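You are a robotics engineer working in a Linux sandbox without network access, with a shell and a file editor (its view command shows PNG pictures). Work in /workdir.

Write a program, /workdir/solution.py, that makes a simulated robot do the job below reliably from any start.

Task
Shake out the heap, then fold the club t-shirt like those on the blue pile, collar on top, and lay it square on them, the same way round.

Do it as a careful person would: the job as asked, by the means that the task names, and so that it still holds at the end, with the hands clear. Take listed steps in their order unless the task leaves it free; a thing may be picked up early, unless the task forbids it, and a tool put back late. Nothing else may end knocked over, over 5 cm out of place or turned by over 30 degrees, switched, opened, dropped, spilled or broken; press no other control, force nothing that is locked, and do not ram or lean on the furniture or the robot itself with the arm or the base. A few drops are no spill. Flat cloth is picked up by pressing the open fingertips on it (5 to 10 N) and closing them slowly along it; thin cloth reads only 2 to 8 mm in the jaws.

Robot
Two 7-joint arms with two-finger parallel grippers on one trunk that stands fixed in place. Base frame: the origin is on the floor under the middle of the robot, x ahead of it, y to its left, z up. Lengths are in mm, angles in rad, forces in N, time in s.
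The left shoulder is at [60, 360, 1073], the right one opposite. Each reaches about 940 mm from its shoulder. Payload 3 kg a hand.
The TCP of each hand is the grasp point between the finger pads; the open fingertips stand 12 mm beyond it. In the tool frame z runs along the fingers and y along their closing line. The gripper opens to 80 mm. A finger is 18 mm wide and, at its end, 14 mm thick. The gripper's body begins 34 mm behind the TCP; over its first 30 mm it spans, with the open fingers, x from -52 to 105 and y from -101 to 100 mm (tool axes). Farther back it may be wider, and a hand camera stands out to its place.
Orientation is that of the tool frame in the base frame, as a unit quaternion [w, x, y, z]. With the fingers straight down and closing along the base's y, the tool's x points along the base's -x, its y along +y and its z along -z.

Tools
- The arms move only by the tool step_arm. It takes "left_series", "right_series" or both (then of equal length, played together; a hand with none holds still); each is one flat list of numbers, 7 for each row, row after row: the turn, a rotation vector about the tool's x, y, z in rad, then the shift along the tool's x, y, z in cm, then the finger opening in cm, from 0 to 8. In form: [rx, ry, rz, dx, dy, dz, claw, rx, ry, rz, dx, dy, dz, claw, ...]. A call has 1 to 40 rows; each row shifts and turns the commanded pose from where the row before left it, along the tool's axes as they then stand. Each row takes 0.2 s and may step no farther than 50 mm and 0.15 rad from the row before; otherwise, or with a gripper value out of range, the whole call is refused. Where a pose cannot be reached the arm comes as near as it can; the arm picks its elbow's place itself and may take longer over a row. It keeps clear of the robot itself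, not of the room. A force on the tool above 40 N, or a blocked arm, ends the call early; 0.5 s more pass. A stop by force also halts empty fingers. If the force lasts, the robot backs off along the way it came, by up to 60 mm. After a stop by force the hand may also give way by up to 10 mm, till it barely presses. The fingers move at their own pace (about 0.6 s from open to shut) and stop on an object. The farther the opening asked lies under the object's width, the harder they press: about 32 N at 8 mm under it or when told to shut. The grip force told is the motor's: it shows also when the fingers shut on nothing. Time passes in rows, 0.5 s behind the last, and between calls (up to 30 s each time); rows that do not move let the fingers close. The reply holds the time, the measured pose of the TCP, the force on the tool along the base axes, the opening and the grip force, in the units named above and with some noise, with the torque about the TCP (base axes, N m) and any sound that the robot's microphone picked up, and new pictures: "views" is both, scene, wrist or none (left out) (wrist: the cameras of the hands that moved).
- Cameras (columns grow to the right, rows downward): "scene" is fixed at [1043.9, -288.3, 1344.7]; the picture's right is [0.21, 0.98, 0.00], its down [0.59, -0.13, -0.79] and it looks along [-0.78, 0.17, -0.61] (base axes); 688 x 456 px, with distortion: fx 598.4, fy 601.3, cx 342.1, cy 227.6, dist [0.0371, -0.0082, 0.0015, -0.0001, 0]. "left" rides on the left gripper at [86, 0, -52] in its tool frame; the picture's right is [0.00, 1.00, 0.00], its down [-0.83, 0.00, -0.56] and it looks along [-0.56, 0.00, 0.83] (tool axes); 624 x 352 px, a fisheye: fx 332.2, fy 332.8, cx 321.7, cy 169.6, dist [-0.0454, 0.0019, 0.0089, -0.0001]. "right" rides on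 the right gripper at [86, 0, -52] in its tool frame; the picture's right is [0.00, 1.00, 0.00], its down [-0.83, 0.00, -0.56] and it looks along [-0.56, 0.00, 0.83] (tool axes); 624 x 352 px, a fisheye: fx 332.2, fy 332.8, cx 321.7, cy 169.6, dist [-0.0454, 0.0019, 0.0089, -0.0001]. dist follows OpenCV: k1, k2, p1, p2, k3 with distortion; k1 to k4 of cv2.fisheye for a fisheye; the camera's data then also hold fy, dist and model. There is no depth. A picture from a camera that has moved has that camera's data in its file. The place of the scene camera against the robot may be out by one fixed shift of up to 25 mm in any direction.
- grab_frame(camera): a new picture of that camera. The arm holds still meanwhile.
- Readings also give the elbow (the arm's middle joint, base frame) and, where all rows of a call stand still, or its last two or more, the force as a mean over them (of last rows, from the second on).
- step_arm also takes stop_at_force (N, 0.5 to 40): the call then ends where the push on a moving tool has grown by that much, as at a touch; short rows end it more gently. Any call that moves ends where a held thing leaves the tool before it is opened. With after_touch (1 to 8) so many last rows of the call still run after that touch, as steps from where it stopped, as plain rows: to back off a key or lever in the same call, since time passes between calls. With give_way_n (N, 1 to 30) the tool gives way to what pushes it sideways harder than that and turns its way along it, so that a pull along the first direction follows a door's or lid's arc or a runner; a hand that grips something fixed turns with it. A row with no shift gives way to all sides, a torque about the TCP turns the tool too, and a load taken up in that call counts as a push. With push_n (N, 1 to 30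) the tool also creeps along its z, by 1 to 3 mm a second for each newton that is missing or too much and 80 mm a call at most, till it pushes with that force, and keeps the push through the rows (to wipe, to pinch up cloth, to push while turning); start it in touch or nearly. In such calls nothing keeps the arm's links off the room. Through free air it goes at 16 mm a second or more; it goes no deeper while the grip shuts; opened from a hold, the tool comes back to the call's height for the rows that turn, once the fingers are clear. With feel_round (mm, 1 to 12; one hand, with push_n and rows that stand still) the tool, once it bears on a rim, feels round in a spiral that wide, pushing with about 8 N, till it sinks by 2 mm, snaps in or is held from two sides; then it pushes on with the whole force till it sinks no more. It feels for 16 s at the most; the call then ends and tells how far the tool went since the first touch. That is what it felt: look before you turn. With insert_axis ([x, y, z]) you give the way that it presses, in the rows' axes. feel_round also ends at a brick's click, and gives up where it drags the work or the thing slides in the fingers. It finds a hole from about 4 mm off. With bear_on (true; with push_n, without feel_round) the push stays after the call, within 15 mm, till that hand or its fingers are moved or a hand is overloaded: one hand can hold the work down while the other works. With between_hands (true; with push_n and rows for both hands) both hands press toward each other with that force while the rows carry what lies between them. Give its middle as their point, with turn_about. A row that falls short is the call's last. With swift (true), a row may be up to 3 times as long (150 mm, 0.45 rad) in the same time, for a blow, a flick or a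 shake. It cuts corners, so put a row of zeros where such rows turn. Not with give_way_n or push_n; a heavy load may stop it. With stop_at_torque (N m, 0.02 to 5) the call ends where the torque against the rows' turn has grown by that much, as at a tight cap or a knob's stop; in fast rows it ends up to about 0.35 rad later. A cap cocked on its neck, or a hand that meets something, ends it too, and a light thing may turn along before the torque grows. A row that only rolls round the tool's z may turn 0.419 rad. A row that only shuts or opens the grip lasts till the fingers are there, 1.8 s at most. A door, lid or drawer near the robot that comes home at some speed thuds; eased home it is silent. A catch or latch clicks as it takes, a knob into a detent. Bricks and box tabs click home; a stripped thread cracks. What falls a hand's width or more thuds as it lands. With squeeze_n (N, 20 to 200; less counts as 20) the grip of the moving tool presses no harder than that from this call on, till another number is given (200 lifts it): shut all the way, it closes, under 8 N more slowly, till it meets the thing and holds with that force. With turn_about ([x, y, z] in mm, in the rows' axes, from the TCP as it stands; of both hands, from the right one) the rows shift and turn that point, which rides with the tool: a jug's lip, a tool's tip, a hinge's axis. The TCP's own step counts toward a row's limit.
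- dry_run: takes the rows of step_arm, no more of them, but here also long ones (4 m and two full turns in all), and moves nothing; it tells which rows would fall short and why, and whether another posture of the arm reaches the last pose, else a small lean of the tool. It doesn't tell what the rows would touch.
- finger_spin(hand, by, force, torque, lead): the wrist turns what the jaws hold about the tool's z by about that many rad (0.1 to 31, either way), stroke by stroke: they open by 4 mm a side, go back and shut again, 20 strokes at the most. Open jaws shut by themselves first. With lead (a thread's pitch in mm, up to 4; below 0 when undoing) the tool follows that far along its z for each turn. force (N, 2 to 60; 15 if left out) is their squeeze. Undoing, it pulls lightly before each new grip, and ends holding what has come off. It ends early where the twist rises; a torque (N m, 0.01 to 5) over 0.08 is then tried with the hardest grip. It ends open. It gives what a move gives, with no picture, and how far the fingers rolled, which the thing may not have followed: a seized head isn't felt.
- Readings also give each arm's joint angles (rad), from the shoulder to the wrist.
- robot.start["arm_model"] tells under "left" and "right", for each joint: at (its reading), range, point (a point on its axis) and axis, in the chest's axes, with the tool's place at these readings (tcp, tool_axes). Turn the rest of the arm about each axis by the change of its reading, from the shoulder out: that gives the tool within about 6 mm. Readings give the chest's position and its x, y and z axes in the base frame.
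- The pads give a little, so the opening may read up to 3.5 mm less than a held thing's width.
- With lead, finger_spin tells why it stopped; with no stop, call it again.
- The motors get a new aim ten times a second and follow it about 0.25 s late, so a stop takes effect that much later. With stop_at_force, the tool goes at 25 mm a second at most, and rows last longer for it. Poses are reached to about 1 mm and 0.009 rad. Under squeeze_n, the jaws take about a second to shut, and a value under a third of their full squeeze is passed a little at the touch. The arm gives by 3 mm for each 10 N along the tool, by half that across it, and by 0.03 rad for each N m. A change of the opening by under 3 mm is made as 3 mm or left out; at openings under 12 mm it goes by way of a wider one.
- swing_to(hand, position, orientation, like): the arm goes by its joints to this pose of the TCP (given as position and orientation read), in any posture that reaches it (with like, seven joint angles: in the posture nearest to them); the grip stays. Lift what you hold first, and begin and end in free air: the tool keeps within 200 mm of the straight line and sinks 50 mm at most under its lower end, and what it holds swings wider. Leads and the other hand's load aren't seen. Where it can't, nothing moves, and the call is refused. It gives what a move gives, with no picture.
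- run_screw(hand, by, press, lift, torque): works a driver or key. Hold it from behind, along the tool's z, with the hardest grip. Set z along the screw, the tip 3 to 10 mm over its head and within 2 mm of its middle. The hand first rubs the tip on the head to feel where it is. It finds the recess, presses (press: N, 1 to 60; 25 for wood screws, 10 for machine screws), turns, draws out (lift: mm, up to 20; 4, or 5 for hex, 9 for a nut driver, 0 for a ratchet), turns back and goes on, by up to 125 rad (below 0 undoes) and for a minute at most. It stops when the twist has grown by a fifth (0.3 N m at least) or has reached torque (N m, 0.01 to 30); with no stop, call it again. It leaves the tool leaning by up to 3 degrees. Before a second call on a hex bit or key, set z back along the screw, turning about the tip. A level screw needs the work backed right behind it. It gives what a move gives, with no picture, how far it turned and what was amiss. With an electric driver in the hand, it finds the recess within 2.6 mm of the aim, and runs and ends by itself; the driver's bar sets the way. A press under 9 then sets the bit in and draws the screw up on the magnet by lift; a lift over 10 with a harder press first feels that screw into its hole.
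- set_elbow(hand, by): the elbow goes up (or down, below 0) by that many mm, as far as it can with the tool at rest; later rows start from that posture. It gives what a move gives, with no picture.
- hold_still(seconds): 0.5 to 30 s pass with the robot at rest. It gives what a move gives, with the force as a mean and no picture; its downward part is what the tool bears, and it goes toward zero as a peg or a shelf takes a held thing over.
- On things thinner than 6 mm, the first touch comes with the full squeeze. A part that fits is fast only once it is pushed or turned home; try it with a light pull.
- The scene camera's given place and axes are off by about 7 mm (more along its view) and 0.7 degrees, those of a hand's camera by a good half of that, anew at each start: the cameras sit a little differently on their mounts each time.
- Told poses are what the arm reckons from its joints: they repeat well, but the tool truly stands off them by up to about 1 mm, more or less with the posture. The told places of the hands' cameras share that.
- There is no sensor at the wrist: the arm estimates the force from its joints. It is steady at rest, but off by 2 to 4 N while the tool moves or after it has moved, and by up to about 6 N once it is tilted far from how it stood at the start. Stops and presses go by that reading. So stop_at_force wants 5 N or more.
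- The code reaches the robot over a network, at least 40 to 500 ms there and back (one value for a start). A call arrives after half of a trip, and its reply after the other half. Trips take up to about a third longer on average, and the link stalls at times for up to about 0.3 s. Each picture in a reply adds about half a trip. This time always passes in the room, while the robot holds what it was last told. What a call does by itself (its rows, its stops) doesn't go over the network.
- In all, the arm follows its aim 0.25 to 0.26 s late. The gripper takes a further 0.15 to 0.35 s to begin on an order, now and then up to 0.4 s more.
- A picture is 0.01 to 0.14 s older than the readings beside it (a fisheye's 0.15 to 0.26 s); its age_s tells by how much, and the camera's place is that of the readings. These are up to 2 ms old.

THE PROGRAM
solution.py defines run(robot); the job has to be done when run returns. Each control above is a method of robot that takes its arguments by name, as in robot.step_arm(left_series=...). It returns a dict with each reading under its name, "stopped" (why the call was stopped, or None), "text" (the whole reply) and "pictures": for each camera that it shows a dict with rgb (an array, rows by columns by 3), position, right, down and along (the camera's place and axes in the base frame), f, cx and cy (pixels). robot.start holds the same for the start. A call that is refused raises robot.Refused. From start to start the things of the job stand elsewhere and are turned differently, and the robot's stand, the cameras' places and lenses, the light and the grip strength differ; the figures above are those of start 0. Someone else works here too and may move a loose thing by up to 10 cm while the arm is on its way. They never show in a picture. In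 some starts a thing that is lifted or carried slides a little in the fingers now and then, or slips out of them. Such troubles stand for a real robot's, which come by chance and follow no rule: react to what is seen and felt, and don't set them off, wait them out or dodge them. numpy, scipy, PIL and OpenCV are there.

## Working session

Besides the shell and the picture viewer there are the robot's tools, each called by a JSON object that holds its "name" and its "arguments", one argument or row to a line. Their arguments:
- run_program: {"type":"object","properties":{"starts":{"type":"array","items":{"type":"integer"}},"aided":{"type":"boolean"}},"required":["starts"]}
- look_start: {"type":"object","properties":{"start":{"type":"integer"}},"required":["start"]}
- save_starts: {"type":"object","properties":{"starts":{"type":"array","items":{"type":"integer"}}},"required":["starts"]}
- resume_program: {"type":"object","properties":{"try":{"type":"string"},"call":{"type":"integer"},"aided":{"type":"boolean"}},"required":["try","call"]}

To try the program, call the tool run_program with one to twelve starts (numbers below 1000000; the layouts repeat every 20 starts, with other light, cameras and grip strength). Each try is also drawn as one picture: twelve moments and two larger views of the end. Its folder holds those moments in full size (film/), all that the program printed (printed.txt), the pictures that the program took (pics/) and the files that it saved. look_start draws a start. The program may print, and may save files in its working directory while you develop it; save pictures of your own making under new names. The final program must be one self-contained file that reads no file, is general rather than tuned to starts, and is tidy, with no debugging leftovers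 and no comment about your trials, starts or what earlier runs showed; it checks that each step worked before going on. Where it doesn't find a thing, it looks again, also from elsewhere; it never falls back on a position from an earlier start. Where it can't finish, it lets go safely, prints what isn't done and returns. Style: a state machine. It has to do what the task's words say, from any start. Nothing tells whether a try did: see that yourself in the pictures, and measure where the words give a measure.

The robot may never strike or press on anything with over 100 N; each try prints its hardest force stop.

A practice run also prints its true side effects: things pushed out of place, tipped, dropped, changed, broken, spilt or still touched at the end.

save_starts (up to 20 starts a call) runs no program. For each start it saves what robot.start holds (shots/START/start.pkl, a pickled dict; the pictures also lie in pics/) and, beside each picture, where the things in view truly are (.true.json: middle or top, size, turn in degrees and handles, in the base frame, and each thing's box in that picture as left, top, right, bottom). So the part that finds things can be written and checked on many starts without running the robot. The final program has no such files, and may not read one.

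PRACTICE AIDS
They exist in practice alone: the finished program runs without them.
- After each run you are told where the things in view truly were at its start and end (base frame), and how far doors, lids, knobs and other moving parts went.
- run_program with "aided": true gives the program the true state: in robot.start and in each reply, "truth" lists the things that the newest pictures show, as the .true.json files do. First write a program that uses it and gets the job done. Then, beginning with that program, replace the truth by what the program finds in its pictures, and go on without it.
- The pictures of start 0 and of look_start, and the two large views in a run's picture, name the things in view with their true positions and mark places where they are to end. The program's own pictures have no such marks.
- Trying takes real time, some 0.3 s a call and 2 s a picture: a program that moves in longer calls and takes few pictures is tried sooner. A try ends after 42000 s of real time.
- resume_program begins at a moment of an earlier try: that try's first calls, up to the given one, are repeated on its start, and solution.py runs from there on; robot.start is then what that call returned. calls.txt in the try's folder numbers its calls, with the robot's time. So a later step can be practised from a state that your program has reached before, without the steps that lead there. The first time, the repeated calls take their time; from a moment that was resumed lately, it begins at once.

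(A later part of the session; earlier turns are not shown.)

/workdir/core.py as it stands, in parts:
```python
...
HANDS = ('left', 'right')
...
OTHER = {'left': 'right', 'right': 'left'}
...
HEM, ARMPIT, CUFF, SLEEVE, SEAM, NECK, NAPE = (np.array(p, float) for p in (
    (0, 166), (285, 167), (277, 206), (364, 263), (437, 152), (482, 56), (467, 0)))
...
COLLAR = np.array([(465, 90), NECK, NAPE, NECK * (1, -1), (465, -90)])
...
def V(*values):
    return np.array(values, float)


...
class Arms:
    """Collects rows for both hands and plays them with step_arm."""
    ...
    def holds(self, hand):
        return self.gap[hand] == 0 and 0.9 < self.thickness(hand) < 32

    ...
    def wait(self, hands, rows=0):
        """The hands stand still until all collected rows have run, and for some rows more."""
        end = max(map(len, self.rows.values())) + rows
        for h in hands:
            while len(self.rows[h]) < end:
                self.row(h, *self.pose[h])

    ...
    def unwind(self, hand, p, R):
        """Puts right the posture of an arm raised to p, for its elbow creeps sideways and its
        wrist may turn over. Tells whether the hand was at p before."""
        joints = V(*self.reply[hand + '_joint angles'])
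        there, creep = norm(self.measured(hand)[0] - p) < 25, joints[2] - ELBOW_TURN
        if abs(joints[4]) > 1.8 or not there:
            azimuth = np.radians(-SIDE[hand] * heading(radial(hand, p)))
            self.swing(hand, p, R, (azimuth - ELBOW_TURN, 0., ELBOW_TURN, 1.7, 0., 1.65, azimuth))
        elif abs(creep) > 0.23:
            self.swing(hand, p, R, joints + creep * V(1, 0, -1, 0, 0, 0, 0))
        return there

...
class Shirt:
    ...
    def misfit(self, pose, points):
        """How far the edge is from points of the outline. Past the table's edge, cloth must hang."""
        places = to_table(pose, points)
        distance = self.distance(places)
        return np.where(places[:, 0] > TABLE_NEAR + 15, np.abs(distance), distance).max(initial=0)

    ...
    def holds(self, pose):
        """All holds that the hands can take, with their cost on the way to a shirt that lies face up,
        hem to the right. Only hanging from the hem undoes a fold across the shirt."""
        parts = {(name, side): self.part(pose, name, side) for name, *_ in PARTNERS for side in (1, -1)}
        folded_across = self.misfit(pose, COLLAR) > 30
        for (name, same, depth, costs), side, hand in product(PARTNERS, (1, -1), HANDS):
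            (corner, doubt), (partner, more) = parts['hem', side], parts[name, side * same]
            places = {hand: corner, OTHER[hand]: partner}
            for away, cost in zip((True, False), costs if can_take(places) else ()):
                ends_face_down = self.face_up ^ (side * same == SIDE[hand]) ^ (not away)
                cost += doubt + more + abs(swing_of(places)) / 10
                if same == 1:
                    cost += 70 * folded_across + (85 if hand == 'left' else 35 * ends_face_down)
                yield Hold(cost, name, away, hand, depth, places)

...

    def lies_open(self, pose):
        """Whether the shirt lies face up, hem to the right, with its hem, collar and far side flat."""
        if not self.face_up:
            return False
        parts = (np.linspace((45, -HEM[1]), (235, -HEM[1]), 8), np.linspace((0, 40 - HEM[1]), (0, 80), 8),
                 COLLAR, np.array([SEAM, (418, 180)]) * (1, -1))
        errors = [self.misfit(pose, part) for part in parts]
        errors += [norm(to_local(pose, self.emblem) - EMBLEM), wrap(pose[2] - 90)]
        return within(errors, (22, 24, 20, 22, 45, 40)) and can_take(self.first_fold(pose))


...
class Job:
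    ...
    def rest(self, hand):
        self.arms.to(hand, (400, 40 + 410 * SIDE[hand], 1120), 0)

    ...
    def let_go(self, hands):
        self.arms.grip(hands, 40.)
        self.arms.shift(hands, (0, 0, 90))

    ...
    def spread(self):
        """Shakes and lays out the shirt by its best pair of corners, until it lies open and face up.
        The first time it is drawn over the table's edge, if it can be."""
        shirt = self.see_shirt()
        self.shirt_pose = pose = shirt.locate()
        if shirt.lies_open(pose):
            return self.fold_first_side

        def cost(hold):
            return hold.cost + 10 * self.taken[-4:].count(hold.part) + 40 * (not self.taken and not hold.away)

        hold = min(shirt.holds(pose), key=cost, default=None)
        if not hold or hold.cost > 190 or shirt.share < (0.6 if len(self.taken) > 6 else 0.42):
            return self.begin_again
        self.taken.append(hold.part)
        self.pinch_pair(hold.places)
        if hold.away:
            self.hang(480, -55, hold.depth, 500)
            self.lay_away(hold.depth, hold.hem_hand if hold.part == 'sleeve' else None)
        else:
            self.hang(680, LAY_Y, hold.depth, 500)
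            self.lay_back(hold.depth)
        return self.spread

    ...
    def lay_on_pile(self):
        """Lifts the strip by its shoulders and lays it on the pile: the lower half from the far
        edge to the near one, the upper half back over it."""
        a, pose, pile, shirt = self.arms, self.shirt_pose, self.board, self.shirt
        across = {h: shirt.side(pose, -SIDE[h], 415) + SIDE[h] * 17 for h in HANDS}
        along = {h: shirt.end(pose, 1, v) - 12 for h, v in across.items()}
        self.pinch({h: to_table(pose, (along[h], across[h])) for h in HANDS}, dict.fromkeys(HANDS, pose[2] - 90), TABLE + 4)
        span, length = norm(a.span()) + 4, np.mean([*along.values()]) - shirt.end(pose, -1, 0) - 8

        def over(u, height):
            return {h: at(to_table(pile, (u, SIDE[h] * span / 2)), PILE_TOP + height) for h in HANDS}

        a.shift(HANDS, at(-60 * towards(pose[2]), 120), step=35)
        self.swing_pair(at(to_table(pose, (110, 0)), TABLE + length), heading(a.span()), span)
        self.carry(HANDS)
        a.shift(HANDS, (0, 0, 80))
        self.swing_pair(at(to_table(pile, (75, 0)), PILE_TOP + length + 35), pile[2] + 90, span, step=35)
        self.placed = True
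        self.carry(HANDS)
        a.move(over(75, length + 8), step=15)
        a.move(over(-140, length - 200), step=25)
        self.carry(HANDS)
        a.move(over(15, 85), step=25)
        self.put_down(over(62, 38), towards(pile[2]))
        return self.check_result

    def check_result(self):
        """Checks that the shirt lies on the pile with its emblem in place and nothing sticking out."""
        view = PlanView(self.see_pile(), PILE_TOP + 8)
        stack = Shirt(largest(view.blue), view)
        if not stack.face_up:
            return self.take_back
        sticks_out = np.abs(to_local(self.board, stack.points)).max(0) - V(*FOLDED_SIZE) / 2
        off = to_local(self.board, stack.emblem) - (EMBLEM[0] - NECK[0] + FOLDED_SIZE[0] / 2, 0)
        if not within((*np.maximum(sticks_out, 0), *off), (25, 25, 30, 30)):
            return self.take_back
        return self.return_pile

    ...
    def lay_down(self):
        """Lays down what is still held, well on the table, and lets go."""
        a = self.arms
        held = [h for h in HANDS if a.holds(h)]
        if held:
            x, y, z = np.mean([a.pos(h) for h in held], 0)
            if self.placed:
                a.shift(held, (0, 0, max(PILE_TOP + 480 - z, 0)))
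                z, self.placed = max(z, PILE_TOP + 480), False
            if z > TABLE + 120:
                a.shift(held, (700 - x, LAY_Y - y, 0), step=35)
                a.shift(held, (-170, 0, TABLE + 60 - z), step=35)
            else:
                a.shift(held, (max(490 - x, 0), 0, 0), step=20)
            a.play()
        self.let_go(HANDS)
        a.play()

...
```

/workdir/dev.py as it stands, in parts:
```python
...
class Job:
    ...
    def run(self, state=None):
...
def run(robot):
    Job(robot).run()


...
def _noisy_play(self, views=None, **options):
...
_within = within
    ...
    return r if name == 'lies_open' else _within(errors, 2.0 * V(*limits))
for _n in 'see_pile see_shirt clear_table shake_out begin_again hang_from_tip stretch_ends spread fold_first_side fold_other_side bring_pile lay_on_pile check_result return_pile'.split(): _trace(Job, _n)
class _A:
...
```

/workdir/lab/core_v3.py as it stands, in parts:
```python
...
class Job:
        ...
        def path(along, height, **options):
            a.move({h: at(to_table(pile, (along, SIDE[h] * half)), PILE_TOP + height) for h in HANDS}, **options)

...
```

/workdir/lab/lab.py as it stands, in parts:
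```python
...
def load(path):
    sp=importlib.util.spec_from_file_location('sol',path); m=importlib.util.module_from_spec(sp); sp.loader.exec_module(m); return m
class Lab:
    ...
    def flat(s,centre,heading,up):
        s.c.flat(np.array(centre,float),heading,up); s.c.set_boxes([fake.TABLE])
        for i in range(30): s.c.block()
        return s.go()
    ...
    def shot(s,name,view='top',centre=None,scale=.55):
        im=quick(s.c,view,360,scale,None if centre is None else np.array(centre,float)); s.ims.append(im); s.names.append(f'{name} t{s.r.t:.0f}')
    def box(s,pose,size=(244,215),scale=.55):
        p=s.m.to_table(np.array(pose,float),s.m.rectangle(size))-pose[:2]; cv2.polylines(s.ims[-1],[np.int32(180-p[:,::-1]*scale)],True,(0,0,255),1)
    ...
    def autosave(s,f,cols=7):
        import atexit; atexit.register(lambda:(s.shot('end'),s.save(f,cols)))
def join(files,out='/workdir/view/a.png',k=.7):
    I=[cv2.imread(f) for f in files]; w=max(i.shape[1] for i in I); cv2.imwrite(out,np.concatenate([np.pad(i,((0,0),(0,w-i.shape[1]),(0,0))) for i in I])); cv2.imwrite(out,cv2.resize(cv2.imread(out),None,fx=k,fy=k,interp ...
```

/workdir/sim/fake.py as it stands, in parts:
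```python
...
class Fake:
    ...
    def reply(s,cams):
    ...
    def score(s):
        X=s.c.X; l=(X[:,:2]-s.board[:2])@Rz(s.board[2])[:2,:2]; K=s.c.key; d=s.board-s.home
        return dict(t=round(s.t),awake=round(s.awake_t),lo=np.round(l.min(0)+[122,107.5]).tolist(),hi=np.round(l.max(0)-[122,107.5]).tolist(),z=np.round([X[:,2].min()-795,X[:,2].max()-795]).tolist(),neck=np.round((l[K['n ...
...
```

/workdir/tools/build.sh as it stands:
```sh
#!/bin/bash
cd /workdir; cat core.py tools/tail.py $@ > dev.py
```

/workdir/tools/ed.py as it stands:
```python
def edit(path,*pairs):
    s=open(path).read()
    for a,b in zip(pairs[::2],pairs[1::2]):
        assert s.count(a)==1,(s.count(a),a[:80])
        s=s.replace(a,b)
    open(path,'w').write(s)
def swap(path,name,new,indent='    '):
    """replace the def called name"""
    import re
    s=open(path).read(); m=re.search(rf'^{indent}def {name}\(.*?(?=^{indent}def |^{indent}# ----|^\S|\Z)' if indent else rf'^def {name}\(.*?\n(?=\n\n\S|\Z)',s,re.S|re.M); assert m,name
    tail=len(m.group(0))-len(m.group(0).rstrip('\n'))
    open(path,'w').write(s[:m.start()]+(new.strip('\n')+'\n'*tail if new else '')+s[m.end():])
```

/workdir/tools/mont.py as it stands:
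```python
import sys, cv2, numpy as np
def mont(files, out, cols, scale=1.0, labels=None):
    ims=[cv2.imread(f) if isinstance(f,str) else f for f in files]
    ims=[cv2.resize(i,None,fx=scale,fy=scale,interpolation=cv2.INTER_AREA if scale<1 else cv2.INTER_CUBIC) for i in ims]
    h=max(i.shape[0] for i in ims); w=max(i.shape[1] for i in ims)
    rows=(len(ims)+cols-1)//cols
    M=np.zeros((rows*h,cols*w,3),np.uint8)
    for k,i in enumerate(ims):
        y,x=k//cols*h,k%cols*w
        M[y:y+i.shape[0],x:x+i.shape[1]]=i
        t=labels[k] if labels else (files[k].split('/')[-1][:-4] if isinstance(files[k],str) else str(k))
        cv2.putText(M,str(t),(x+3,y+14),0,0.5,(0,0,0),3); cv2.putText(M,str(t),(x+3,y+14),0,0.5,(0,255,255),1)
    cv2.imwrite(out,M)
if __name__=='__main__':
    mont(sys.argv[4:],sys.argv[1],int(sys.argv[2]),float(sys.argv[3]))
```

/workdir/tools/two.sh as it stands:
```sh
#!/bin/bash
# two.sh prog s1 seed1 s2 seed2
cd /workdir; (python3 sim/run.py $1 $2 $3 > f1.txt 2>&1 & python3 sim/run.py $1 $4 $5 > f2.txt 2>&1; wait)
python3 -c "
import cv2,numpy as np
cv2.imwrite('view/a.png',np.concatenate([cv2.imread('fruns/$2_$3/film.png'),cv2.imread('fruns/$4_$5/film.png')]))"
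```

```bash
cd /workdir; python3 - <<'EOF'
import sys; sys.path.insert(0,'tools')
from ed import *
edit('core.py',"folded_across = self.misfit(pose, COLLAR) > 30","folded_across = self.misfit(pose, NAPE[None]) > 48",
'''        held = [h for h in HANDS if a.holds(h)]
        if held:
            x, y, z''','''        held = [h for h in HANDS if a.holds(h)]
        if len(held) == 1:
            self.let_go([OTHER[held[0]]])
            self.rest(OTHER[held[0]])
            a.wait(held)
        if held:
            x, y, z''')
edit('tools/tail.py',"lay_on_pile check_result return_pile'","lay_on_pile check_result take_back return_pile'",
"""q{L[h + '_joint angles'][4]:.1f},{L[h + '_joint angles'][5]:.1f}\"""","""q{L[h + '_joint angles'][2]:.1f},{L[h + '_joint angles'][4]:.1f},{L[h + '_joint angles'][5]:.1f}\"""",
"    if real and 'scene' in L.get('pictures', {}): cv2.imwrite(f'scene_{_noisy_play.calls:03d}.png', L['pictures']['scene']['rgb'][..., ::-1])\n","",
"""    return r if name == 'lies_open' else _within(errors, 2.0 * V(*limits))""","""    return r if name in ('lies_open', 'return_pile') else _within(errors, (9 if name == 'check_result' else 1.5) * V(*limits))
_swing = Arms.swing
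def _noisy_swing(self, hand, p, R, joints):
    _swing(self, hand, p, R, joints); _noisy_play.calls += 1; print('  swing', hand, np.round(self.reply[hand + '_joint angles'], 2))
Arms.swing = _noisy_swing""")
EOF
tools/build.sh; LIM=420 timeout 560 tools/two.sh dev.py 4 4 7 8; for f in f1.txt f2.txt; do grep -E "^==|holds|check|Trying|Not done|real|Error|meet|reach|swing" $f | cut -c1-170; echo; done
```

```text
   swing_to left [0.09 0.03 0.29 1.64 0.06 1.65 0.38] 0.012684056700099167
  swing left [0.09 0.03 0.29 1.64 0.06 1.65 0.38]
   swing_to left [-0.19 -0.05  0.28  1.73  0.03  1.65  0.09] 0.02978595927046135
  swing left [-0.19 -0.05  0.28  1.73  0.03  1.65  0.09]
   swing_to left [-0.37 -0.14  0.27  1.83  0.02  1.64 -0.1 ] 0.0008692495989032846
  swing left [-0.37 -0.14  0.27  1.83  0.02  1.64 -0.1 ]
== clear_table -> shake_out t32 r8
== shake_out -> shake_out t38 r12
   swing_to right [-0.05 -0.08  0.28  1.76  0.07  1.64  0.23] 0.03456550666887599
  swing right [-0.05 -0.08  0.28  1.76  0.07  1.64  0.23]
   swing_to right [-0.05 -0.08  0.28  1.76  0.07  1.64  0.23] 0.032697775580797735
  swing right [-0.05 -0.08  0.28  1.76  0.07  1.64  0.23]
== shake_out -> hang_from_tip t65 r33
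== hang_from_tip -> stretch_ends t83 r52
== stretch_ends -> spread t103 r76
   swing_to left [0.3  0.2  0.3  1.44 0.05 1.68 0.6 ] 0.006378727846027926
  swing left [0.3  0.2  0.3  1.44 0.05 1.68 0.6 ]
   swing_to right [-0.05 -0.08  0.28  1.76  0.07  1.64  0.23] 0.06299006730892494
  swing right [-0.05 -0.08  0.28  1.76  0.07  1.64  0.23]
  check lies_open False [209, 214, 6, 10, 22, 50] (22, 24, 20, 22, 45, 40)
  holds [40,shoulder,False,right] [69,sleeve,True,right] [69,sleeve,False,right] [120,shoulder,True,right] [{r:[837,-359],l:[542,-104]}]
== spread -> spread t134 r102
   swing_to left [0.3  0.2  0.3  1.44 0.05 1.68 0.6 ] 0.007622054757370943
  swing left [0.3  0.2  0.3  1.44 0.05 1.68 0.6 ]
  holds [71,sleeve,True,right] [101,shoulder,False,right] [111,shoulder,True,right] [141,sleeve,False,right] [{r:[636,-307],l:[454,-13]}]
== spread -> spread t161 r127
   swing_to left [0.3  0.2  0.3  1.44 0.05 1.68 0.6 ] 0.007710877307559006
  swing left [0.3  0.2  0.3  1.44 0.05 1.68 0.6 ]
  check lies_open False [76, 68, 6, 4, 16, 7] (22, 24, 20, 22, 45, 40)
  holds [87,shoulder,False,right] [119,sleeve,True,right] [119,sleeve,False,right] [142,shoulder,False,right] [{r:[629,-271],l:[532,86]}]
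== spread -> spread t187 r148
   swing_to left [0.31 0.2  0.3  1.44 0.05 1.68 0.6 ] 0.002778912300954379
  swing left [0.31 0.2  0.3  1.44 0.05 1.68 0.6 ]
   swing_to right [-0.05 -0.08  0.28  1.76  0.07  1.64  0.23] 0.03269777558099252
  swing right [-0.05 -0.08  0.28  1.76  0.07  1.64  0.23]
  check lies_open False [8, 32, 11, 3, 15, -4] (22, 24, 20, 22, 45, 40)
  holds [66,sleeve,True,right] [83,shoulder,False,right] [88,shoulder,False,right] [93,shoulder,True,right] [{r:[700,-320],l:[804,1]}]
== spread -> spread t218 r175
   swing_to left [0.31 0.2  0.3  1.44 0.05 1.68 0.6 ] 0.002938535772459208
  swing left [0.31 0.2  0.3  1.44 0.05 1.68 0.6 ]
  check lies_open False [23, 4, 70, 66, 38, 31] (22, 24, 20, 22, 45, 40)
  holds [99,shoulder,False,right] [152,sleeve,True,right] [153,sleeve,True,right] [153,sleeve,False,right] [{r:[606,-267],l:[442,67]}]
== spread -> spread t244 r196
   swing_to left [0.31 0.2  0.3  1.44 0.05 1.68 0.6 ] 0.0027776759764498327
  swing left [0.31 0.2  0.3  1.44 0.05 1.68 0.6 ]
   swing_to right [-0.05 -0.08  0.28  1.76  0.07  1.64  0.23] 0.034123895897846646
  swing right [-0.05 -0.08  0.28  1.76  0.07  1.64  0.23]
  check lies_open False [62, 74, 6, 2, 25, 2] (22, 24, 20, 22, 45, 40)
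  holds [121,sleeve,True,right] [128,shoulder,False,right] [136,shoulder,False,right] [138,shoulder,True,right] [{r:[667,-313],l:[787,-6]}]
== spread -> spread t275 r218
   swing_to left [0.31 0.2  0.3  1.44 0.05 1.68 0.6 ] 0.0031858736388196813
  swing left [0.31 0.2  0.3  1.44 0.05 1.68 0.6 ]
  check lies_open False [10, 48, 13, 33, 11, 9] (22, 24, 20, 22, 45, 40)
  holds [79,shoulder,False,right] [140,sleeve,True,right] [140,sleeve,False,right] [142,sleeve,True,right] [{r:[593,-244],l:[516,104]}]
== spread -> spread t301 r239
   swing_to left [0.31 0.2  0.3  1.44 0.05 1.68 0.6 ] 0.0029587443580542444
  swing left [0.31 0.2  0.3  1.44 0.05 1.68 0.6 ]
   swing_to right [-0.05 -0.08  0.28  1.76  0.07  1.64  0.23] 0.035289058623249804
  swing right [-0.05 -0.08  0.28  1.76  0.07  1.64  0.23]
  check lies_open False [4, 2, 49, 36, 25, -4] (22, 24, 20, 22, 45, 40)
  holds [86,sleeve,True,right] [113,shoulder,False,right] [115,shoulder,False,right] [122,hem,True,left] [{r:[695,-307],l:[764,22]}]
== spread -> spread t332 r263
   swing_to left [0.31 0.2  0.3  1.44 0.05 1.68 0.6 ] 0.003287765804510298
  swing left [0.31 0.2  0.3  1.44 0.05 1.68 0.6 ]
  check lies_open False [26, 65, 5, 14, 22, 5] (22, 24, 20, 22, 45, 40)
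  holds [92,shoulder,False,right] [129,sleeve,True,right] [141,shoulder,False,right] [151,shoulder,True,right] [{r:[582,-249],l:[490,116]}]
== spread -> spread t357 r285
   swing_to left [0.31 0.2  0.3  1.44 0.05 1.68 0.6 ] 0.002938768342106175
  swing left [0.31 0.2  0.3  1.44 0.05 1.68 0.6 ]
   swing_to right [-0.05 -0.08  0.28  1.76  0.07  1.64  0.23] 0.03347734789789549
  swing right [-0.05 -0.08  0.28  1.76  0.07  1.64  0.23]
  check lies_open False [5, 5, 49, 27, 22, -5] (22, 24, 20, 22, 45, 40)
  holds [83,sleeve,True,right] [104,shoulder,False,right] [114,shoulder,True,right] [118,shoulder,False,right] [{r:[687,-310],l:[764,19]}]
== spread -> spread t387 r306
   swing_to left [0.31 0.2  0.3  1.44 0.05 1.68 0.6 ] 0.003297809959377369
  swing left [0.31 0.2  0.3  1.44 0.05 1.68 0.6 ]
  check lies_open False [16, 57, 10, 20, 19, 10] (22, 24, 20, 22, 45, 40)
  holds [88,shoulder,False,right] [141,sleeve,True,right] [143,shoulder,False,right] [153,shoulder,True,right] [{r:[581,-249],l:[469,103]}]
== spread -> spread t413 r327
   swing_to left [0.31 0.2  0.3  1.44 0.05 1.68 0.6 ] 0.0027410771796875554
  swing left [0.31 0.2  0.3  1.44 0.05 1.68 0.6 ]
   swing_to right [-0.05 -0.08  0.28  1.76  0.07  1.64  0.23] 0.03792583016973611
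  swing right [-0.05 -0.08  0.28  1.76  0.07  1.64  0.23]
  check lies_open False [59, 65, 4, 2, 17, 2] (22, 24, 20, 22, 45, 40)
  holds [122,shoulder,False,right] [128,shoulder,False,right] [132,shoulder,True,right] [137,sleeve,True,right] [{r:[672,-312],l:[708,57]}]
real 335 {'t': 429, 'awake': 262, 'lo': [-138.0, -612.0], 'hi': [12.0, -363.0], 'z': [-65.0, -1.0], 'neck': [-57.0, -260.0], 'board': [-51.0, 250.0, 16.0]}
    self.pinch_along(places, line, swing)
    if L['t'] > _LIMIT + _noisy_play.t0: raise SystemError('practice limit')
SystemError: practice limit

   swing_to left [0.09 0.03 0.29 1.64 0.06 1.65 0.38] 0.009472551487070949
  swing left [0.09 0.03 0.29 1.64 0.06 1.65 0.38]
   swing_to left [-0.37 -0.09  0.28  1.77  0.01  1.65 -0.1 ] 0.0005526605232449002
  swing left [-0.37 -0.09  0.28  1.77  0.    1.65 -0.1 ]
== clear_table -> shake_out t20 r6
== shake_out -> shake_out t27 r10
   swing_to right [-0.05 -0.08  0.28  1.76  0.07  1.64  0.23] 0.029086249847358303
  swing right [-0.05 -0.08  0.28  1.76  0.07  1.64  0.23]
   swing_to right [-0.05 -0.08  0.28  1.76  0.07  1.64  0.23] 0.03462370205623188
  swing right [-0.05 -0.08  0.28  1.76  0.07  1.64  0.23]
== shake_out -> hang_from_tip t56 r36
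== hang_from_tip -> stretch_ends t76 r53
== stretch_ends -> hang_from_tip t78 r56
== hang_from_tip -> stretch_ends t99 r76
== stretch_ends -> hang_from_tip t103 r81
== hang_from_tip -> stretch_ends t124 r102
== stretch_ends -> spread t146 r126
   swing_to left [0.3  0.2  0.3  1.44 0.05 1.68 0.6 ] 0.00707139173892282
  swing left [0.3  0.2  0.3  1.44 0.05 1.68 0.6 ]
   swing_to right [-0.05 -0.08  0.28  1.76  0.07  1.64  0.23] 0.03806460856229458
  swing right [-0.05 -0.08  0.28  1.76  0.07  1.64  0.23]
  check lies_open False [226, 245, 72, 8, 5, 68] (22, 24, 20, 22, 45, 40)
  holds [252,shoulder,False,right] [332,shoulder,True,right] [373,sleeve,True,right] [373,sleeve,False,right] [{r:[825,-330],l:[613,-233]}]
== spread -> begin_again t157 r130
== begin_again -> hang_from_tip t157 r130
== hang_from_tip -> stretch_ends t176 r147
== stretch_ends -> hang_from_tip t180 r153
== hang_from_tip -> stretch_ends t201 r176
== stretch_ends -> hang_from_tip t203 r180
== hang_from_tip -> stretch_ends t225 r201
== stretch_ends -> spread t247 r229
   swing_to left [0.3  0.2  0.3  1.44 0.05 1.68 0.6 ] 0.0070897523928084355
  swing left [0.3  0.2  0.3  1.44 0.05 1.68 0.6 ]
   swing_to right [-0.05 -0.08  0.28  1.76  0.07  1.64  0.23] 0.0319944213456952
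  swing right [-0.05 -0.08  0.28  1.76  0.07  1.64  0.23]
  holds [161,shoulder,False,left] [196,sleeve,True,left] [206,shoulder,True,left] [231,sleeve,False,left] [{l:[777,114],r:[575,-182]}]
== spread -> begin_again t259 r234
== begin_again -> hang_from_tip t259 r234
== hang_from_tip -> stretch_ends t277 r253
== stretch_ends -> hang_from_tip t279 r256
Trying again: the cloth is not in the fingers
== clear_table -> spread t290 r268
   swing_to right [-0.05 -0.08  0.28  1.76  0.07  1.64  0.23] 0.04754295060781691
  swing right [-0.05 -0.08  0.28  1.76  0.07  1.64  0.23]
  holds [522,hem,True,right] [522,hem,True,left] [677,hem,False,right] [677,hem,False,left] [{r:[642,-34],l:[790,202]}]
== spread -> begin_again t297 r270
== begin_again -> hang_from_tip t297 r270
== hang_from_tip -> stretch_ends t318 r288
== stretch_ends -> hang_from_tip t320 r292
Trying again: the cloth is not in the fingers
== clear_table -> spread t332 r303
   swing_to right [-0.05 -0.08  0.28  1.76  0.07  1.64  0.23] 0.043852243650713295
  swing right [-0.05 -0.08  0.28  1.76  0.07  1.64  0.23]
  holds [120,hem,True,left] [120,hem,True,right] [275,hem,False,left] [275,hem,False,right] [{l:[616,244],r:[581,-15]}]
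== spread -> begin_again t338 r305
== begin_again -> hang_from_tip t338 r305
== hang_from_tip -> stretch_ends t358 r323
== stretch_ends -> spread t380 r353
   swing_to left [0.3  0.2  0.3  1.44 0.05 1.68 0.6 ] 0.007091539240707409
  swing left [0.3  0.2  0.3  1.44 0.05 1.68 0.6 ]
  holds [175,sleeve,True,right] [181,shoulder,False,right] [191,shoulder,True,right] [215,shoulder,False,right] [{r:[803,-345],l:[633,-179]}]
== spread -> spread t409 r378
   swing_to left [0.3  0.2  0.3  1.44 0.05 1.68 0.6 ] 0.008023259075596555
  swing left [0.3  0.2  0.3  1.44 0.05 1.68 0.6 ]
   swing_to right [-0.05 -0.08  0.28  1.76  0.07  1.64  0.23] 0.030704902885067806
  swing right [-0.05 -0.08  0.28  1.76  0.07  1.64  0.23]
  holds [177,hem,True,left] [177,hem,True,right] [303,shoulder,False,right] [313,shoulder,True,right] [{l:[533,-24],r:[711,-149]}]
== spread -> begin_again t421 r384
== begin_again -> hang_from_tip t421 r384
real 387 {'t': 427, 'awake': 298, 'lo': [-90.0, -470.0], 'hi': [-27.0, -316.0], 'z': [-54.0, 2.0], 'neck': [-139.0, -286.0], 'board': [-38.0, 203.0, 0.0]}
    if L['t'] > _LIMIT + _noisy_play.t0: raise SystemError('practice limit')
SystemError: practice limit
```

```bash
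cd /workdir; sed -i 's/shirt.share < (0.6 if len(self.taken) > 6 else 0.42)/shirt.share < (0.58 if len(self.taken) > 6 else 0.38)/' core.py; cat lab/e3.py tools/back2.sh; sed -n 1,60p sim/fake.py | cut -c1-260
```

```text
# back half from a flat shirt: e3.py K   (odd K: hem right)
import sys; sys.path.insert(0,'/workdir/lab')
from lab import *
m=load('/workdir/dev.py'); V=m.V; k=int(sys.argv[1])
import os; L=Lab(m,c=float(os.environ.get("C",6)),h=float(os.environ.get("H",12)),start=k,seed=k,thick=float(os.environ.get("TH",1.7))); j,a=L.flat((690,-65),90 if k%2 else -90,True); L.autosave(f'/workdir/view/e{k}.png',9)
j.home=V(*L.r.home[:2],np.degrees(L.r.home[2])); j.board=V(580,400,0)
see=j.see_shirt
def see2(*p,**q): r=see(*p,**q); L.shot('look',scale=.7); return r
j.see_shirt=see2
car=j.carry
def car2(*p,**q):
    car(*p,**q)
    if sys._getframe(1).f_code.co_name=='lay_on_pile': L.shot('hang','x',scale=.8); L.shot('hang','y',scale=.8)
j.carry=car2
j.return_pile=lambda:(L.shot('pile',centre=np.r_[L.r.board[:2],800],scale=.9),L.box(V(*L.r.board[:2],np.degrees(L.r.board[2])),scale=.9),print(L.r.score()))[2]

st=j.spread
while st: st=st()
#!/bin/bash
# back2.sh K1 K2 [K3 K4]: back half in the surrogate
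cd /workdir; printf "%s\n" "$@" | xargs -P2 -I{} sh -c "python3 lab/e3.py {} > /tmp/e{}.txt 2>&1"
for k in "$@"; do grep -v '^ #\|own\|^==\|fit\|board \[' /tmp/e$k.txt | cut -c1-170 | head -14; done
python3 -c "
import sys; sys.path.insert(0,'/workdir/lab')
from lab import *
join(['view/e%s.png'%k for k in '$*'.split()],k=.6)"
"""Stand-in for the simulated robot, on my own cloth model."""
import numpy as np, cv2, pickle, json, os, sys, collections
sys.path.insert(0,'/workdir/tools')
from scipy.spatial.transform import Rotation as Rot
from cloth import *; from kin import *; from geo import project
HANDS=('left','right'); BL=0.012
CAM_P=np.array([86.,0,-52]); CAM_R=np.array([[0,1,0],[-.8273,0,-.5617],[-.5617,0,.8273]]).T
def Rz(a): return rodr(np.array([0,0,1.]),a)
def texture(P):
    top=P['neck'][1]; T=np.zeros((2,560,700,3),np.uint8); T[:]=(50,92,146); px=lambda L:np.int32([(350+a,top-b) for a,b in L]); f=T[0]
    for L in([(-75,142),(0,135),(75,142),(75,156),(0,163),(-75,156)],[(-4,120),(4,120),(7,140),(4,190),(-4,190),(-7,140)],[(-28,188),(0,182),(28,188),(28,197),(-28,197)]): cv2.fillPoly(f,[px(L)],(215,170,65))
    t=np.zeros((30,230),np.uint8); cv2.putText(t,'HARBOUR FLYERS',(2,24),0,.85,255,3); t=cv2.resize(t,(180,28))[::-1]; f[int(top)-238:int(top)-210,260:440][t>100]=(205,205,205)
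    for k,d in((0,P['fd']),(1,P['bd'])): cv2.ellipse(T[k],(350,int(top)),(int(P['neck'][0]+11),int(d+11)),0,180,360,(42,76,120),10)
    return T
def boxmesh(c,R,hf,step=25):
    V=[];T=[];n0=0
    for a in range(3):
        b,d=(a+1)%3,(a+2)%3; nb,nd=int(2*hf[b]/step)+2,int(2*hf[d]/step)+2
        for sg in(-1,1):
            G=np.zeros((nb,nd,3)); G[...,a]=sg*hf[a]; G[...,b]=np.linspace(-hf[b],hf[b],nb)[:,None]; G[...,d]=np.linspace(-hf[d],hf[d],nd)
            I=np.arange(nb*nd).reshape(nb,nd)+n0; n0+=nb*nd; V.append(G.reshape(-1,3))
            T+=[np.c_[I[:-1,:-1].ravel(),I[1:,:-1].ravel(),I[1:,1:].ravel()],np.c_[I[:-1,:-1].ravel(),I[1:,1:].ravel(),I[:-1,1:].ravel()]]
    return np.concatenate(V)@R.T+c,np.concatenate(T)
class Hand: pass
class Refused(Exception): pass
class Fake:
    Refused=Refused
    def __init__(s,start=0,seed=0,out=None,cloth=None,slip=0.,**kw):
        s.rng=np.random.default_rng(seed*100+start); s.c=cloth or Cloth(**kw); s.out=out; s.t=0.; s.calls=0; s.film=[]; s.warn=collections.OrderedDict(); s.slip=slip; s.awake_t=0; s.snap=[]
        d=s.d=pickle.load(open(f'/workdir/shots/{start%20}/start.pkl','rb')); s.tex=texture(s.c.pat); s.rays={}; s.calm=0; s.lat=s.rng.uniform(.05,.5); s.slide={}
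        B=[t for c in('left','scene') for t in json.load(open(f'/workdir/shots/{start%20}/pics/000_{c}.true.json'))['things'] if t['name']=='folded club t-shirt' and t['centre'][2]>780][0]
        s.board=np.array([B['centre'][0]-2.5,B['centre'][1]+.5,np.radians(B['yaw']+89)]); s.home=s.board.copy(); s.H={}; s.gain=s.rng.uniform(.75,1.2)*s.rng.uniform(.93,1.07,3)
        for h in HANDS:
            a=s.H[h]=Hand(); a.q=np.array(d[h+'_joint angles']); a.p,a.R=np.array(d[h+'_position']),np.diag([-1.,1,-1]); a.cmd=(a.p.copy(),a.R.copy()); a.aim=a.cmd
            a.hist=collections.deque([(a.p,a.R)]*31,31); a.gap=a.gcmd=80.; a.gh=collections.deque([80.]*42,42); a.held=None; a.F=np.zeros(3); a.press=0; a.bias=np.zeros(3); a.stack=0
            a.ce=(s.rng.normal(0,2.2,3),Rot.from_rotvec(s.rng.normal(0,.004,3)).as_matrix())
        if out: os.makedirs(out,exist_ok=True)
    def heap(s,seed,at=(630,-210)):
        c=s.c; f=f'/workdir/sim/heaps/{len(c.UV)}_{seed}.npy'; r=np.random.default_rng(seed); c.set_boxes([TABLE]); A=c.A
        if not os.path.exists(f):
            c.flat(np.array([800,100]),r.uniform(0,360),r.random()<.6); g=np.linalg.norm(c.UV-c.UV[r.integers(len(c.UV))]*[.7,.7]-[0,70],axis=1)<14; A.W[g]=0
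            for i in range(200): A.KV[g,:3]=[0,0,.35*(i<130)]; c.block()
            while c.X[g,2].min()>860: A.KV[g,:3]=[.1*np.cos(i/15),.1*np.sin(i/15),-.3]; i+=1; c.block()
            A.W[:]=1
            for i in range(130): c.block()
            os.makedirs(os.path.dirname(f),exist_ok=True); np.save(f,c.X)
        X=np.load(f); m=np.r_[X[:,:2].mean(0),0]; c.set((X-m)@Rz(s.rng.uniform(0,6.28)).T+np.r_[at,0]); s.begin()
    def begin(s): s.start=s.reply(('scene','left','right')); s.start['arm_model']=s.d['arm_model']
    def pile_boxes(s):
        R=Rz(s.board[2]); c=s.board[:2]
        return [(np.r_[c,747.5],R,np.array([150,130,7.5])),(np.r_[c,775],R,np.array([120,102,20.]))]
    def hand_boxes(s,a):
        g=a.gap/2+7
        return [(a.p+a.R@c,a.R,np.array(hf,float)) for c,hf in(([0,g,-11],[9,7,23]),([0,-g,-11],[9,7,23]),([0,0,-67],[30,100,33]),([68,0,-58],[36,22,22]),([0,0,-190],[45,45,90]))]
    def support(s,P):
        l=(P[:,:2]-s.board[:2])@Rz(s.board[2])[:2,:2]; z=np.where((P[:,0]>420)&(P[:,0]<1200)&(P[:,1]>-520)&(P[:,1]<730),740.,0)
        z=np.where((np.abs(l)<[144,124]).all(1),755,z); return np.where((np.abs(l)<[120,102]).all(1),795,z)
    def say(s,k,v=''):
        if k not in s.warn: s.warn[k]=f't={s.t:.1f} {v}'; print('   !!',k,s.warn[k])
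    def tick(s):
```

```bash
cd /workdir; cat > lab/e4.py <<'EOF'
# e4.py K heading face x y : run from spread on a flat shirt
import sys; sys.path.insert(0,'/workdir/lab')
from lab import *
m=load('/workdir/dev.py'); V=m.V; k,head,face,x,y=map(int,sys.argv[1:6])
import os; L=Lab(m,c=float(os.environ.get("C",6)),h=float(os.environ.get("H",14)),start=k,seed=k,thick=1.7); j,a=L.flat((x,y),head,bool(face)); L.autosave(f'/workdir/view/e{k}.png',9)
j.home=V(*L.r.home[:2],np.degrees(L.r.home[2])); j.board=V(580,400,0); j.taken=['hem']
see=j.see_shirt
def see2(*p,**q): r=see(*p,**q); L.shot('look',scale=.7); return r
j.see_shirt=see2
chk=j.check_result
def check_result(): L.shot('pile',centre=np.r_[L.r.board[:2],800],scale=.9); L.box(V(*L.r.board[:2],np.degrees(L.r.board[2])),scale=.9); print(L.r.score()); return chk()
j.check_result=check_result
j.run(j.spread); print(L.r.score())
EOF
tools/build.sh; (LIM=170 timeout 560 python3 lab/e4.py 1 180 1 640 -55 > f1.txt 2>&1 & LIM=170 timeout 560 python3 lab/e4.py 2 -90 1 690 -65 > f2.txt 2>&1; wait); for f in f1.txt f2.txt; do grep -E "^==|holds|check|Trying|Not done|real|Error|meet|reach|!!|awake| pinch" $f | cut -c1-170; echo; done
```

```text
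  check lies_open False [7, 8, 11, 2, 11, 89] (22, 24, 20, 22, 45, 40)
  holds [40,shoulder,False,right] [74,sleeve,True,right] [74,sleeve,False,right] [120,shoulder,True,right] [{r:[860,-195],l:[463,-190]}]
   !! arms close call 2 t=3.1 row 1 11
 #2 pinch n15 7+2.1 l[463,-190,774]e1 g3.9 q0.1,-0.1,0.7 
 #3 pinch n19 13+2.3 l[499,-116,821]e1 g3.9 q0.1,-0.1,0.7 r[860,-195,776]e1 g3.7 q0.1,-0.1,0.6 
== spread -> spread t29 r57
  check lies_open False [45, 71, 6, 1, 22, 5] (22, 24, 20, 22, 45, 40)
  holds [79,sleeve,True,right] [114,shoulder,False,right] [124,shoulder,True,right] [131,shoulder,False,right] [{r:[700,-289],l:[799,28]}]
 #10 pinch n19 43+1.6 l[799,28,776]e1 g2.8 q0.0,-0.0,0.7 r[700,-289,775]e1 g3.2 q-0.2,0.2,0.6 
== spread -> spread t60 r93
  check lies_open False [86, 111, 34, 71, 32, 9] (22, 24, 20, 22, 45, 40)
  holds [94,shoulder,False,right] [130,sleeve,True,right] [130,sleeve,False,right] [174,shoulder,True,right] [{r:[613,-242],l:[540,80]}]
 #17 pinch n15 73+1.7 l[541,80,774]e1 g4.5 q0.2,-0.2,0.4 r[612,-241,774]e1 g4.3 q0.0,-0.0,0.4 
== spread -> spread t89 r125
  check lies_open False [19, 54, 3, 3, 29, 5] (22, 24, 20, 22, 45, 40)
  holds [94,shoulder,False,right] [104,sleeve,True,right] [104,shoulder,True,right] [138,shoulder,False,right] [{r:[707,-297],l:[688,78]}]
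 #25 pinch n17 106+1.6 l[749,46,774]e1 g5.1 q0.2,-0.2,0.9 r[707,-297,774]e1 g2.8 q-0.0,0.0,0.6 
== spread -> spread t121 r159
  check lies_open False [42, 76, 8, 14, 20, 6] (22, 24, 20, 22, 45, 40)
  holds [79,shoulder,False,right] [143,shoulder,False,right] [153,shoulder,True,right] [154,sleeve,True,right] [{r:[546,-242],l:[500,102]}]
 #32 pinch n15 134+1.7 l[500,102,774]e1 g3.7 q0.2,-0.2,0.3 r[547,-242,773]e1 g2.8 q0.1,-0.1,0.3 
== spread -> spread t150 r197
  check lies_open False [30, 63, 6, 1, 18, 4] (22, 24, 20, 22, 45, 40)
  holds [107,shoulder,False,right] [115,sleeve,True,right] [117,shoulder,True,right] [123,shoulder,False,right] [{r:[716,-287],l:[711,76]}]
 #40 pinch n16 167+1.7 l[711,76,774]e0 g4.3 q0.2,-0.2,0.8 r[716,-288,774]e0 g2.6 q0.0,-0.0,0.6 
    if L['t'] > _LIMIT + _noisy_play.t0: raise SystemError('practice limit')
SystemError: practice limit

  check lies_open False [2, 12, 5, 2, 11, 180] (22, 24, 20, 22, 45, 40)
  holds [91,hem,True,left] [91,hem,True,right] [107,sleeve,True,left] [112,shoulder,False,left] [{l:[837,146],r:[548,149]}]
   !! arms close call 3 t=5.6 row 0 11
 #3 pinch n17 10+1.4 r[549,150,774]e0 g3.2 q0.2,-0.2,0.8 
   !! arms close call 4 t=11.8 row 4 -17
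 #4 pinch n20 16+2.0 l[837,146,776]e0 g3.0 q0.1,-0.1,0.6 r[583,61,820]e0 g3.2 q0.1,-0.2,0.6 
== spread -> spread t30 r53
  holds [230,shoulder,False,left] [275,shoulder,True,left] [277,sleeve,True,left] [312,sleeve,False,left] [{l:[596,70],r:[535,-171]}]
== spread -> begin_again t38 r56
== begin_again -> hang_from_tip t38 r56
 #11 pinch n28 46+2.0 l[400,450,1121]e1 g80.0 q-0.2,-0.1,1.2 r[442,-192,774]e0 g4.9 q-0.3,0.5,0.2 
== hang_from_tip -> stretch_ends t59 r84
== stretch_ends -> hang_from_tip t62 r92
 #16 pinch n29 71+2.7 l[607,-135,774]e0 g0.0 q0.1,-0.2,0.8 r[400,-371,1120]e1 g40.0 q-0.2,-0.1,1.3 
Trying again: the cloth is not in the fingers
== clear_table -> spread t73 r112
  holds [295,sleeve,True,left] [318,shoulder,False,left] [330,sleeve,False,left] [363,shoulder,True,left] [{l:[583,-262],r:[591,-487]}]
== spread -> begin_again t82 r113
== begin_again -> hang_from_tip t82 r113
 #21 pinch n26 89+2.0 l[400,450,1121]e1 g80.0 q-0.1,-0.1,1.2 r[651,-166,774]e0 g5.5 q0.0,-0.0,0.5 
== hang_from_tip -> stretch_ends t101 r142
== stretch_ends -> hang_from_tip t104 r148
 #26 pinch n29 113+2.7 l[638,-111,774]e1 g9.1 q0.1,-0.2,0.9 r[400,-369,1120]e1 g40.0 q-0.0,-0.0,1.3 
== hang_from_tip -> stretch_ends t124 r182
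== stretch_ends -> hang_from_tip t127 r187
 #31 pinch n31 136+2.6 l[400,450,1121]e1 g40.0 q-0.1,-0.1,1.2 r[625,-155,774]e1 g0.0 q0.1,-0.1,0.5 
Trying again: the cloth is not in the fingers
== clear_table -> spread t138 r195
  check lies_open False [235, 272, 9, 67, 64, 92] (22, 24, 20, 22, 45, 40)
  holds [526,hem,True,right] [526,hem,True,left] [681,hem,False,right] [681,hem,False,left] [{r:[726,-6],l:[757,364]}]
== spread -> begin_again t144 r196
== begin_again -> hang_from_tip t144 r196
   !! hand body hits left t=148.5 [756. 366. 761.]
 #35 pinch n22 150+2.0 l[756,366,774]e1 g0.0 q0.1,-0.1,0.7 r[401,-370,1120]e1 g80.0 q0.0,0.0,1.3 
Trying again: the cloth is not in the fingers
== clear_table -> spread t152 r205
  check lies_open False [232, 269, 9, 64, 65, 93] (22, 24, 20, 22, 45, 40)
  holds []
== spread -> begin_again t155 r209
== begin_again -> hang_from_tip t155 r209
 #38 pinch n22 162+2.2 l[755,352,775]e1 g0.0 q0.0,-0.0,0.7 r[400,-370,1120]e1 g80.0 q-0.0,-0.0,1.3 
Trying again: the cloth is not in the fingers
== clear_table -> spread t164 r219
  check lies_open False [233, 271, 8, 65, 65, 92] (22, 24, 20, 22, 45, 40)
  holds []
== spread -> begin_again t170 r222
== begin_again -> hang_from_tip t170 r222
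 #42 pinch n22 177+2.0 l[755,341,774]e1 g0.0 q0.1,-0.1,0.7 r[401,-370,1120]e1 g80.0 q-0.0,-0.0,1.3 
  File "/workdir/dev.py", line 813, in pinch_along
  File "/workdir/dev.py", line 801, in pinch
    if L['t'] > _LIMIT + _noisy_play.t0: raise SystemError('practice limit')
SystemError: practice limit
```

```bash
cd /workdir; sed -n 1,22p f2.txt | cut -c1-200; python3 -c "
import sys; sys.path.insert(0,'/workdir/lab')
from lab import *
join(['view/e1.png','view/e2.png'],k=.6)"; grep -n "arms close" -B12 sim/fake.py | cut -c1-240 | tail -30
```

```text
 #1 look n7 2+0.6 l[539,30,1213]e1 g80.0 q0.1,0.1,1.7 r[540,-230,1212]e1 g80.0 q0.3,0.1,1.6 
   swing_to left [0.31 0.2  0.3  1.44 0.05 1.68 0.6 ] 0.0027624987092394197
  swing left [0.31 0.2  0.3  1.44 0.05 1.68 0.6 ]
  own [[856,176,741],[524,176,741],[427,-188,741],[953,-188,741],[690,-306,741]] None
  fit [697. 177. 270.] up share 0.89
  check lies_open False [2, 12, 5, 2, 11, 180] (22, 24, 20, 22, 45, 40)
  holds [91,hem,True,left] [91,hem,True,right] [107,sleeve,True,left] [112,shoulder,False,left] [{l:[837,146],r:[548,149]}]
   !! arms close call 3 t=5.6 row 0 11
 #3 pinch n17 10+1.4 r[549,150,774]e0 g3.2 q0.2,-0.2,0.8 
   !! arms close call 4 t=11.8 row 4 -17
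 #4 pinch n20 16+2.0 l[837,146,776]e0 g3.0 q0.1,-0.1,0.6 r[583,61,820]e0 g3.2 q0.1,-0.2,0.6 
 #5 hang n15 20+0.7 l[480,74,1256]e1 g3.0 q0.0,0.0,1.5 r[480,-183,1255]e0 g3.2 q0.1,0.0,1.5 
 #6 hang n9 22+0.8 l[480,114,1255]e81 g3.0 q-0.0,-0.0,1.5 r[480,-224,1255]e81 g3.2 q0.0,0.0,1.5 in row 4 (left hand): the force on the tool changed by as much
 #7 shake n10 25+0.8 l[480,106,1255]e0 g3.0 q-0.0,-0.0,1.5 r[481,-216,1255]e1 g3.2 q0.0,0.0,1.5 
 #8 put_down n22 30+0.8 l[824,106,764]e1 g3.0 q-0.1,-0.0,0.5 r[824,-216,764]e1 g3.2 q-0.1,-0.1,0.4 
== spread -> spread t30 r53
 #9 look n17 35+1.3 l[539,31,1213]e1 g80.0 q0.2,0.1,1.7 r[540,-230,1213]e1 g80.0 q-0.1,0.0,1.6 
   swing_to right [-0.05 -0.08  0.28  1.76  0.07  1.64  0.23] 0.000463274256316192
  swing right [-0.05 -0.08  0.28  1.76  0.07  1.64  0.23]
  own [[572,73,753],[610,-168,769],[372,-210,596],[335,113,559],[353,-73,515]] None
  fit [487. 270. 257.] down share 0.37
  holds [230,shoulder,False,left] [275,shoulder,True,left] [277,sleeve,True,left] [312,sleeve,False,left] [{l:[596,70],r:[535,-171]}]
131-                for h in P:
132-                    a=s.H[h]; d=np.clip((kw['push_n']-a.F[2])*.03,-.2,.2)*a.R[:,2]; off[h]+=d; a.aim=(a.aim[0]+d,a.aim[1])
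133-                s.tick()
134-                if all(abs(s.H[h].F[2]-kw['push_n'])<2 for h in P): break
135-        for k in range(n):
136-            m=int(max([17]+[P[h][k][6]/2.2/BL for h in P]+[P[h][k][7]/25/BL for h in P if sf])); A0={h:s.H[h].aim for h in P}; rv={}
137-            for h in P:
138-                got,g,q,cmd,ep,er,_,l=P[h][k]; a=s.H[h]; a.q=q; a.cmd=(got[0]+off[h],got[1]); rv[h]=Rot.from_matrix(A0[h][1].T@got[1]).as_rotvec()
139-                if l<.3 and abs(g-a.gcmd)>3 and np.abs(rv[h]).max()<.004: m=max(m,int((.5+abs(g-a.gap)/133)/BL))
140-                a.gcmd=g
141-                if ep>4 or er>.04: s.say(f'short {h} call {s.calls+1}',f'row {k} by {ep:.0f} mm {er:.2f} rad at {np.round(cmd[0])} q {np.round(q,2)}')
142-            cl=clearance(s.H['left'].q,s.H['right'].q)
143:            if cl<15: s.say(f'arms close call {s.calls+1}',f'row {k} {cl:.0f}')
```

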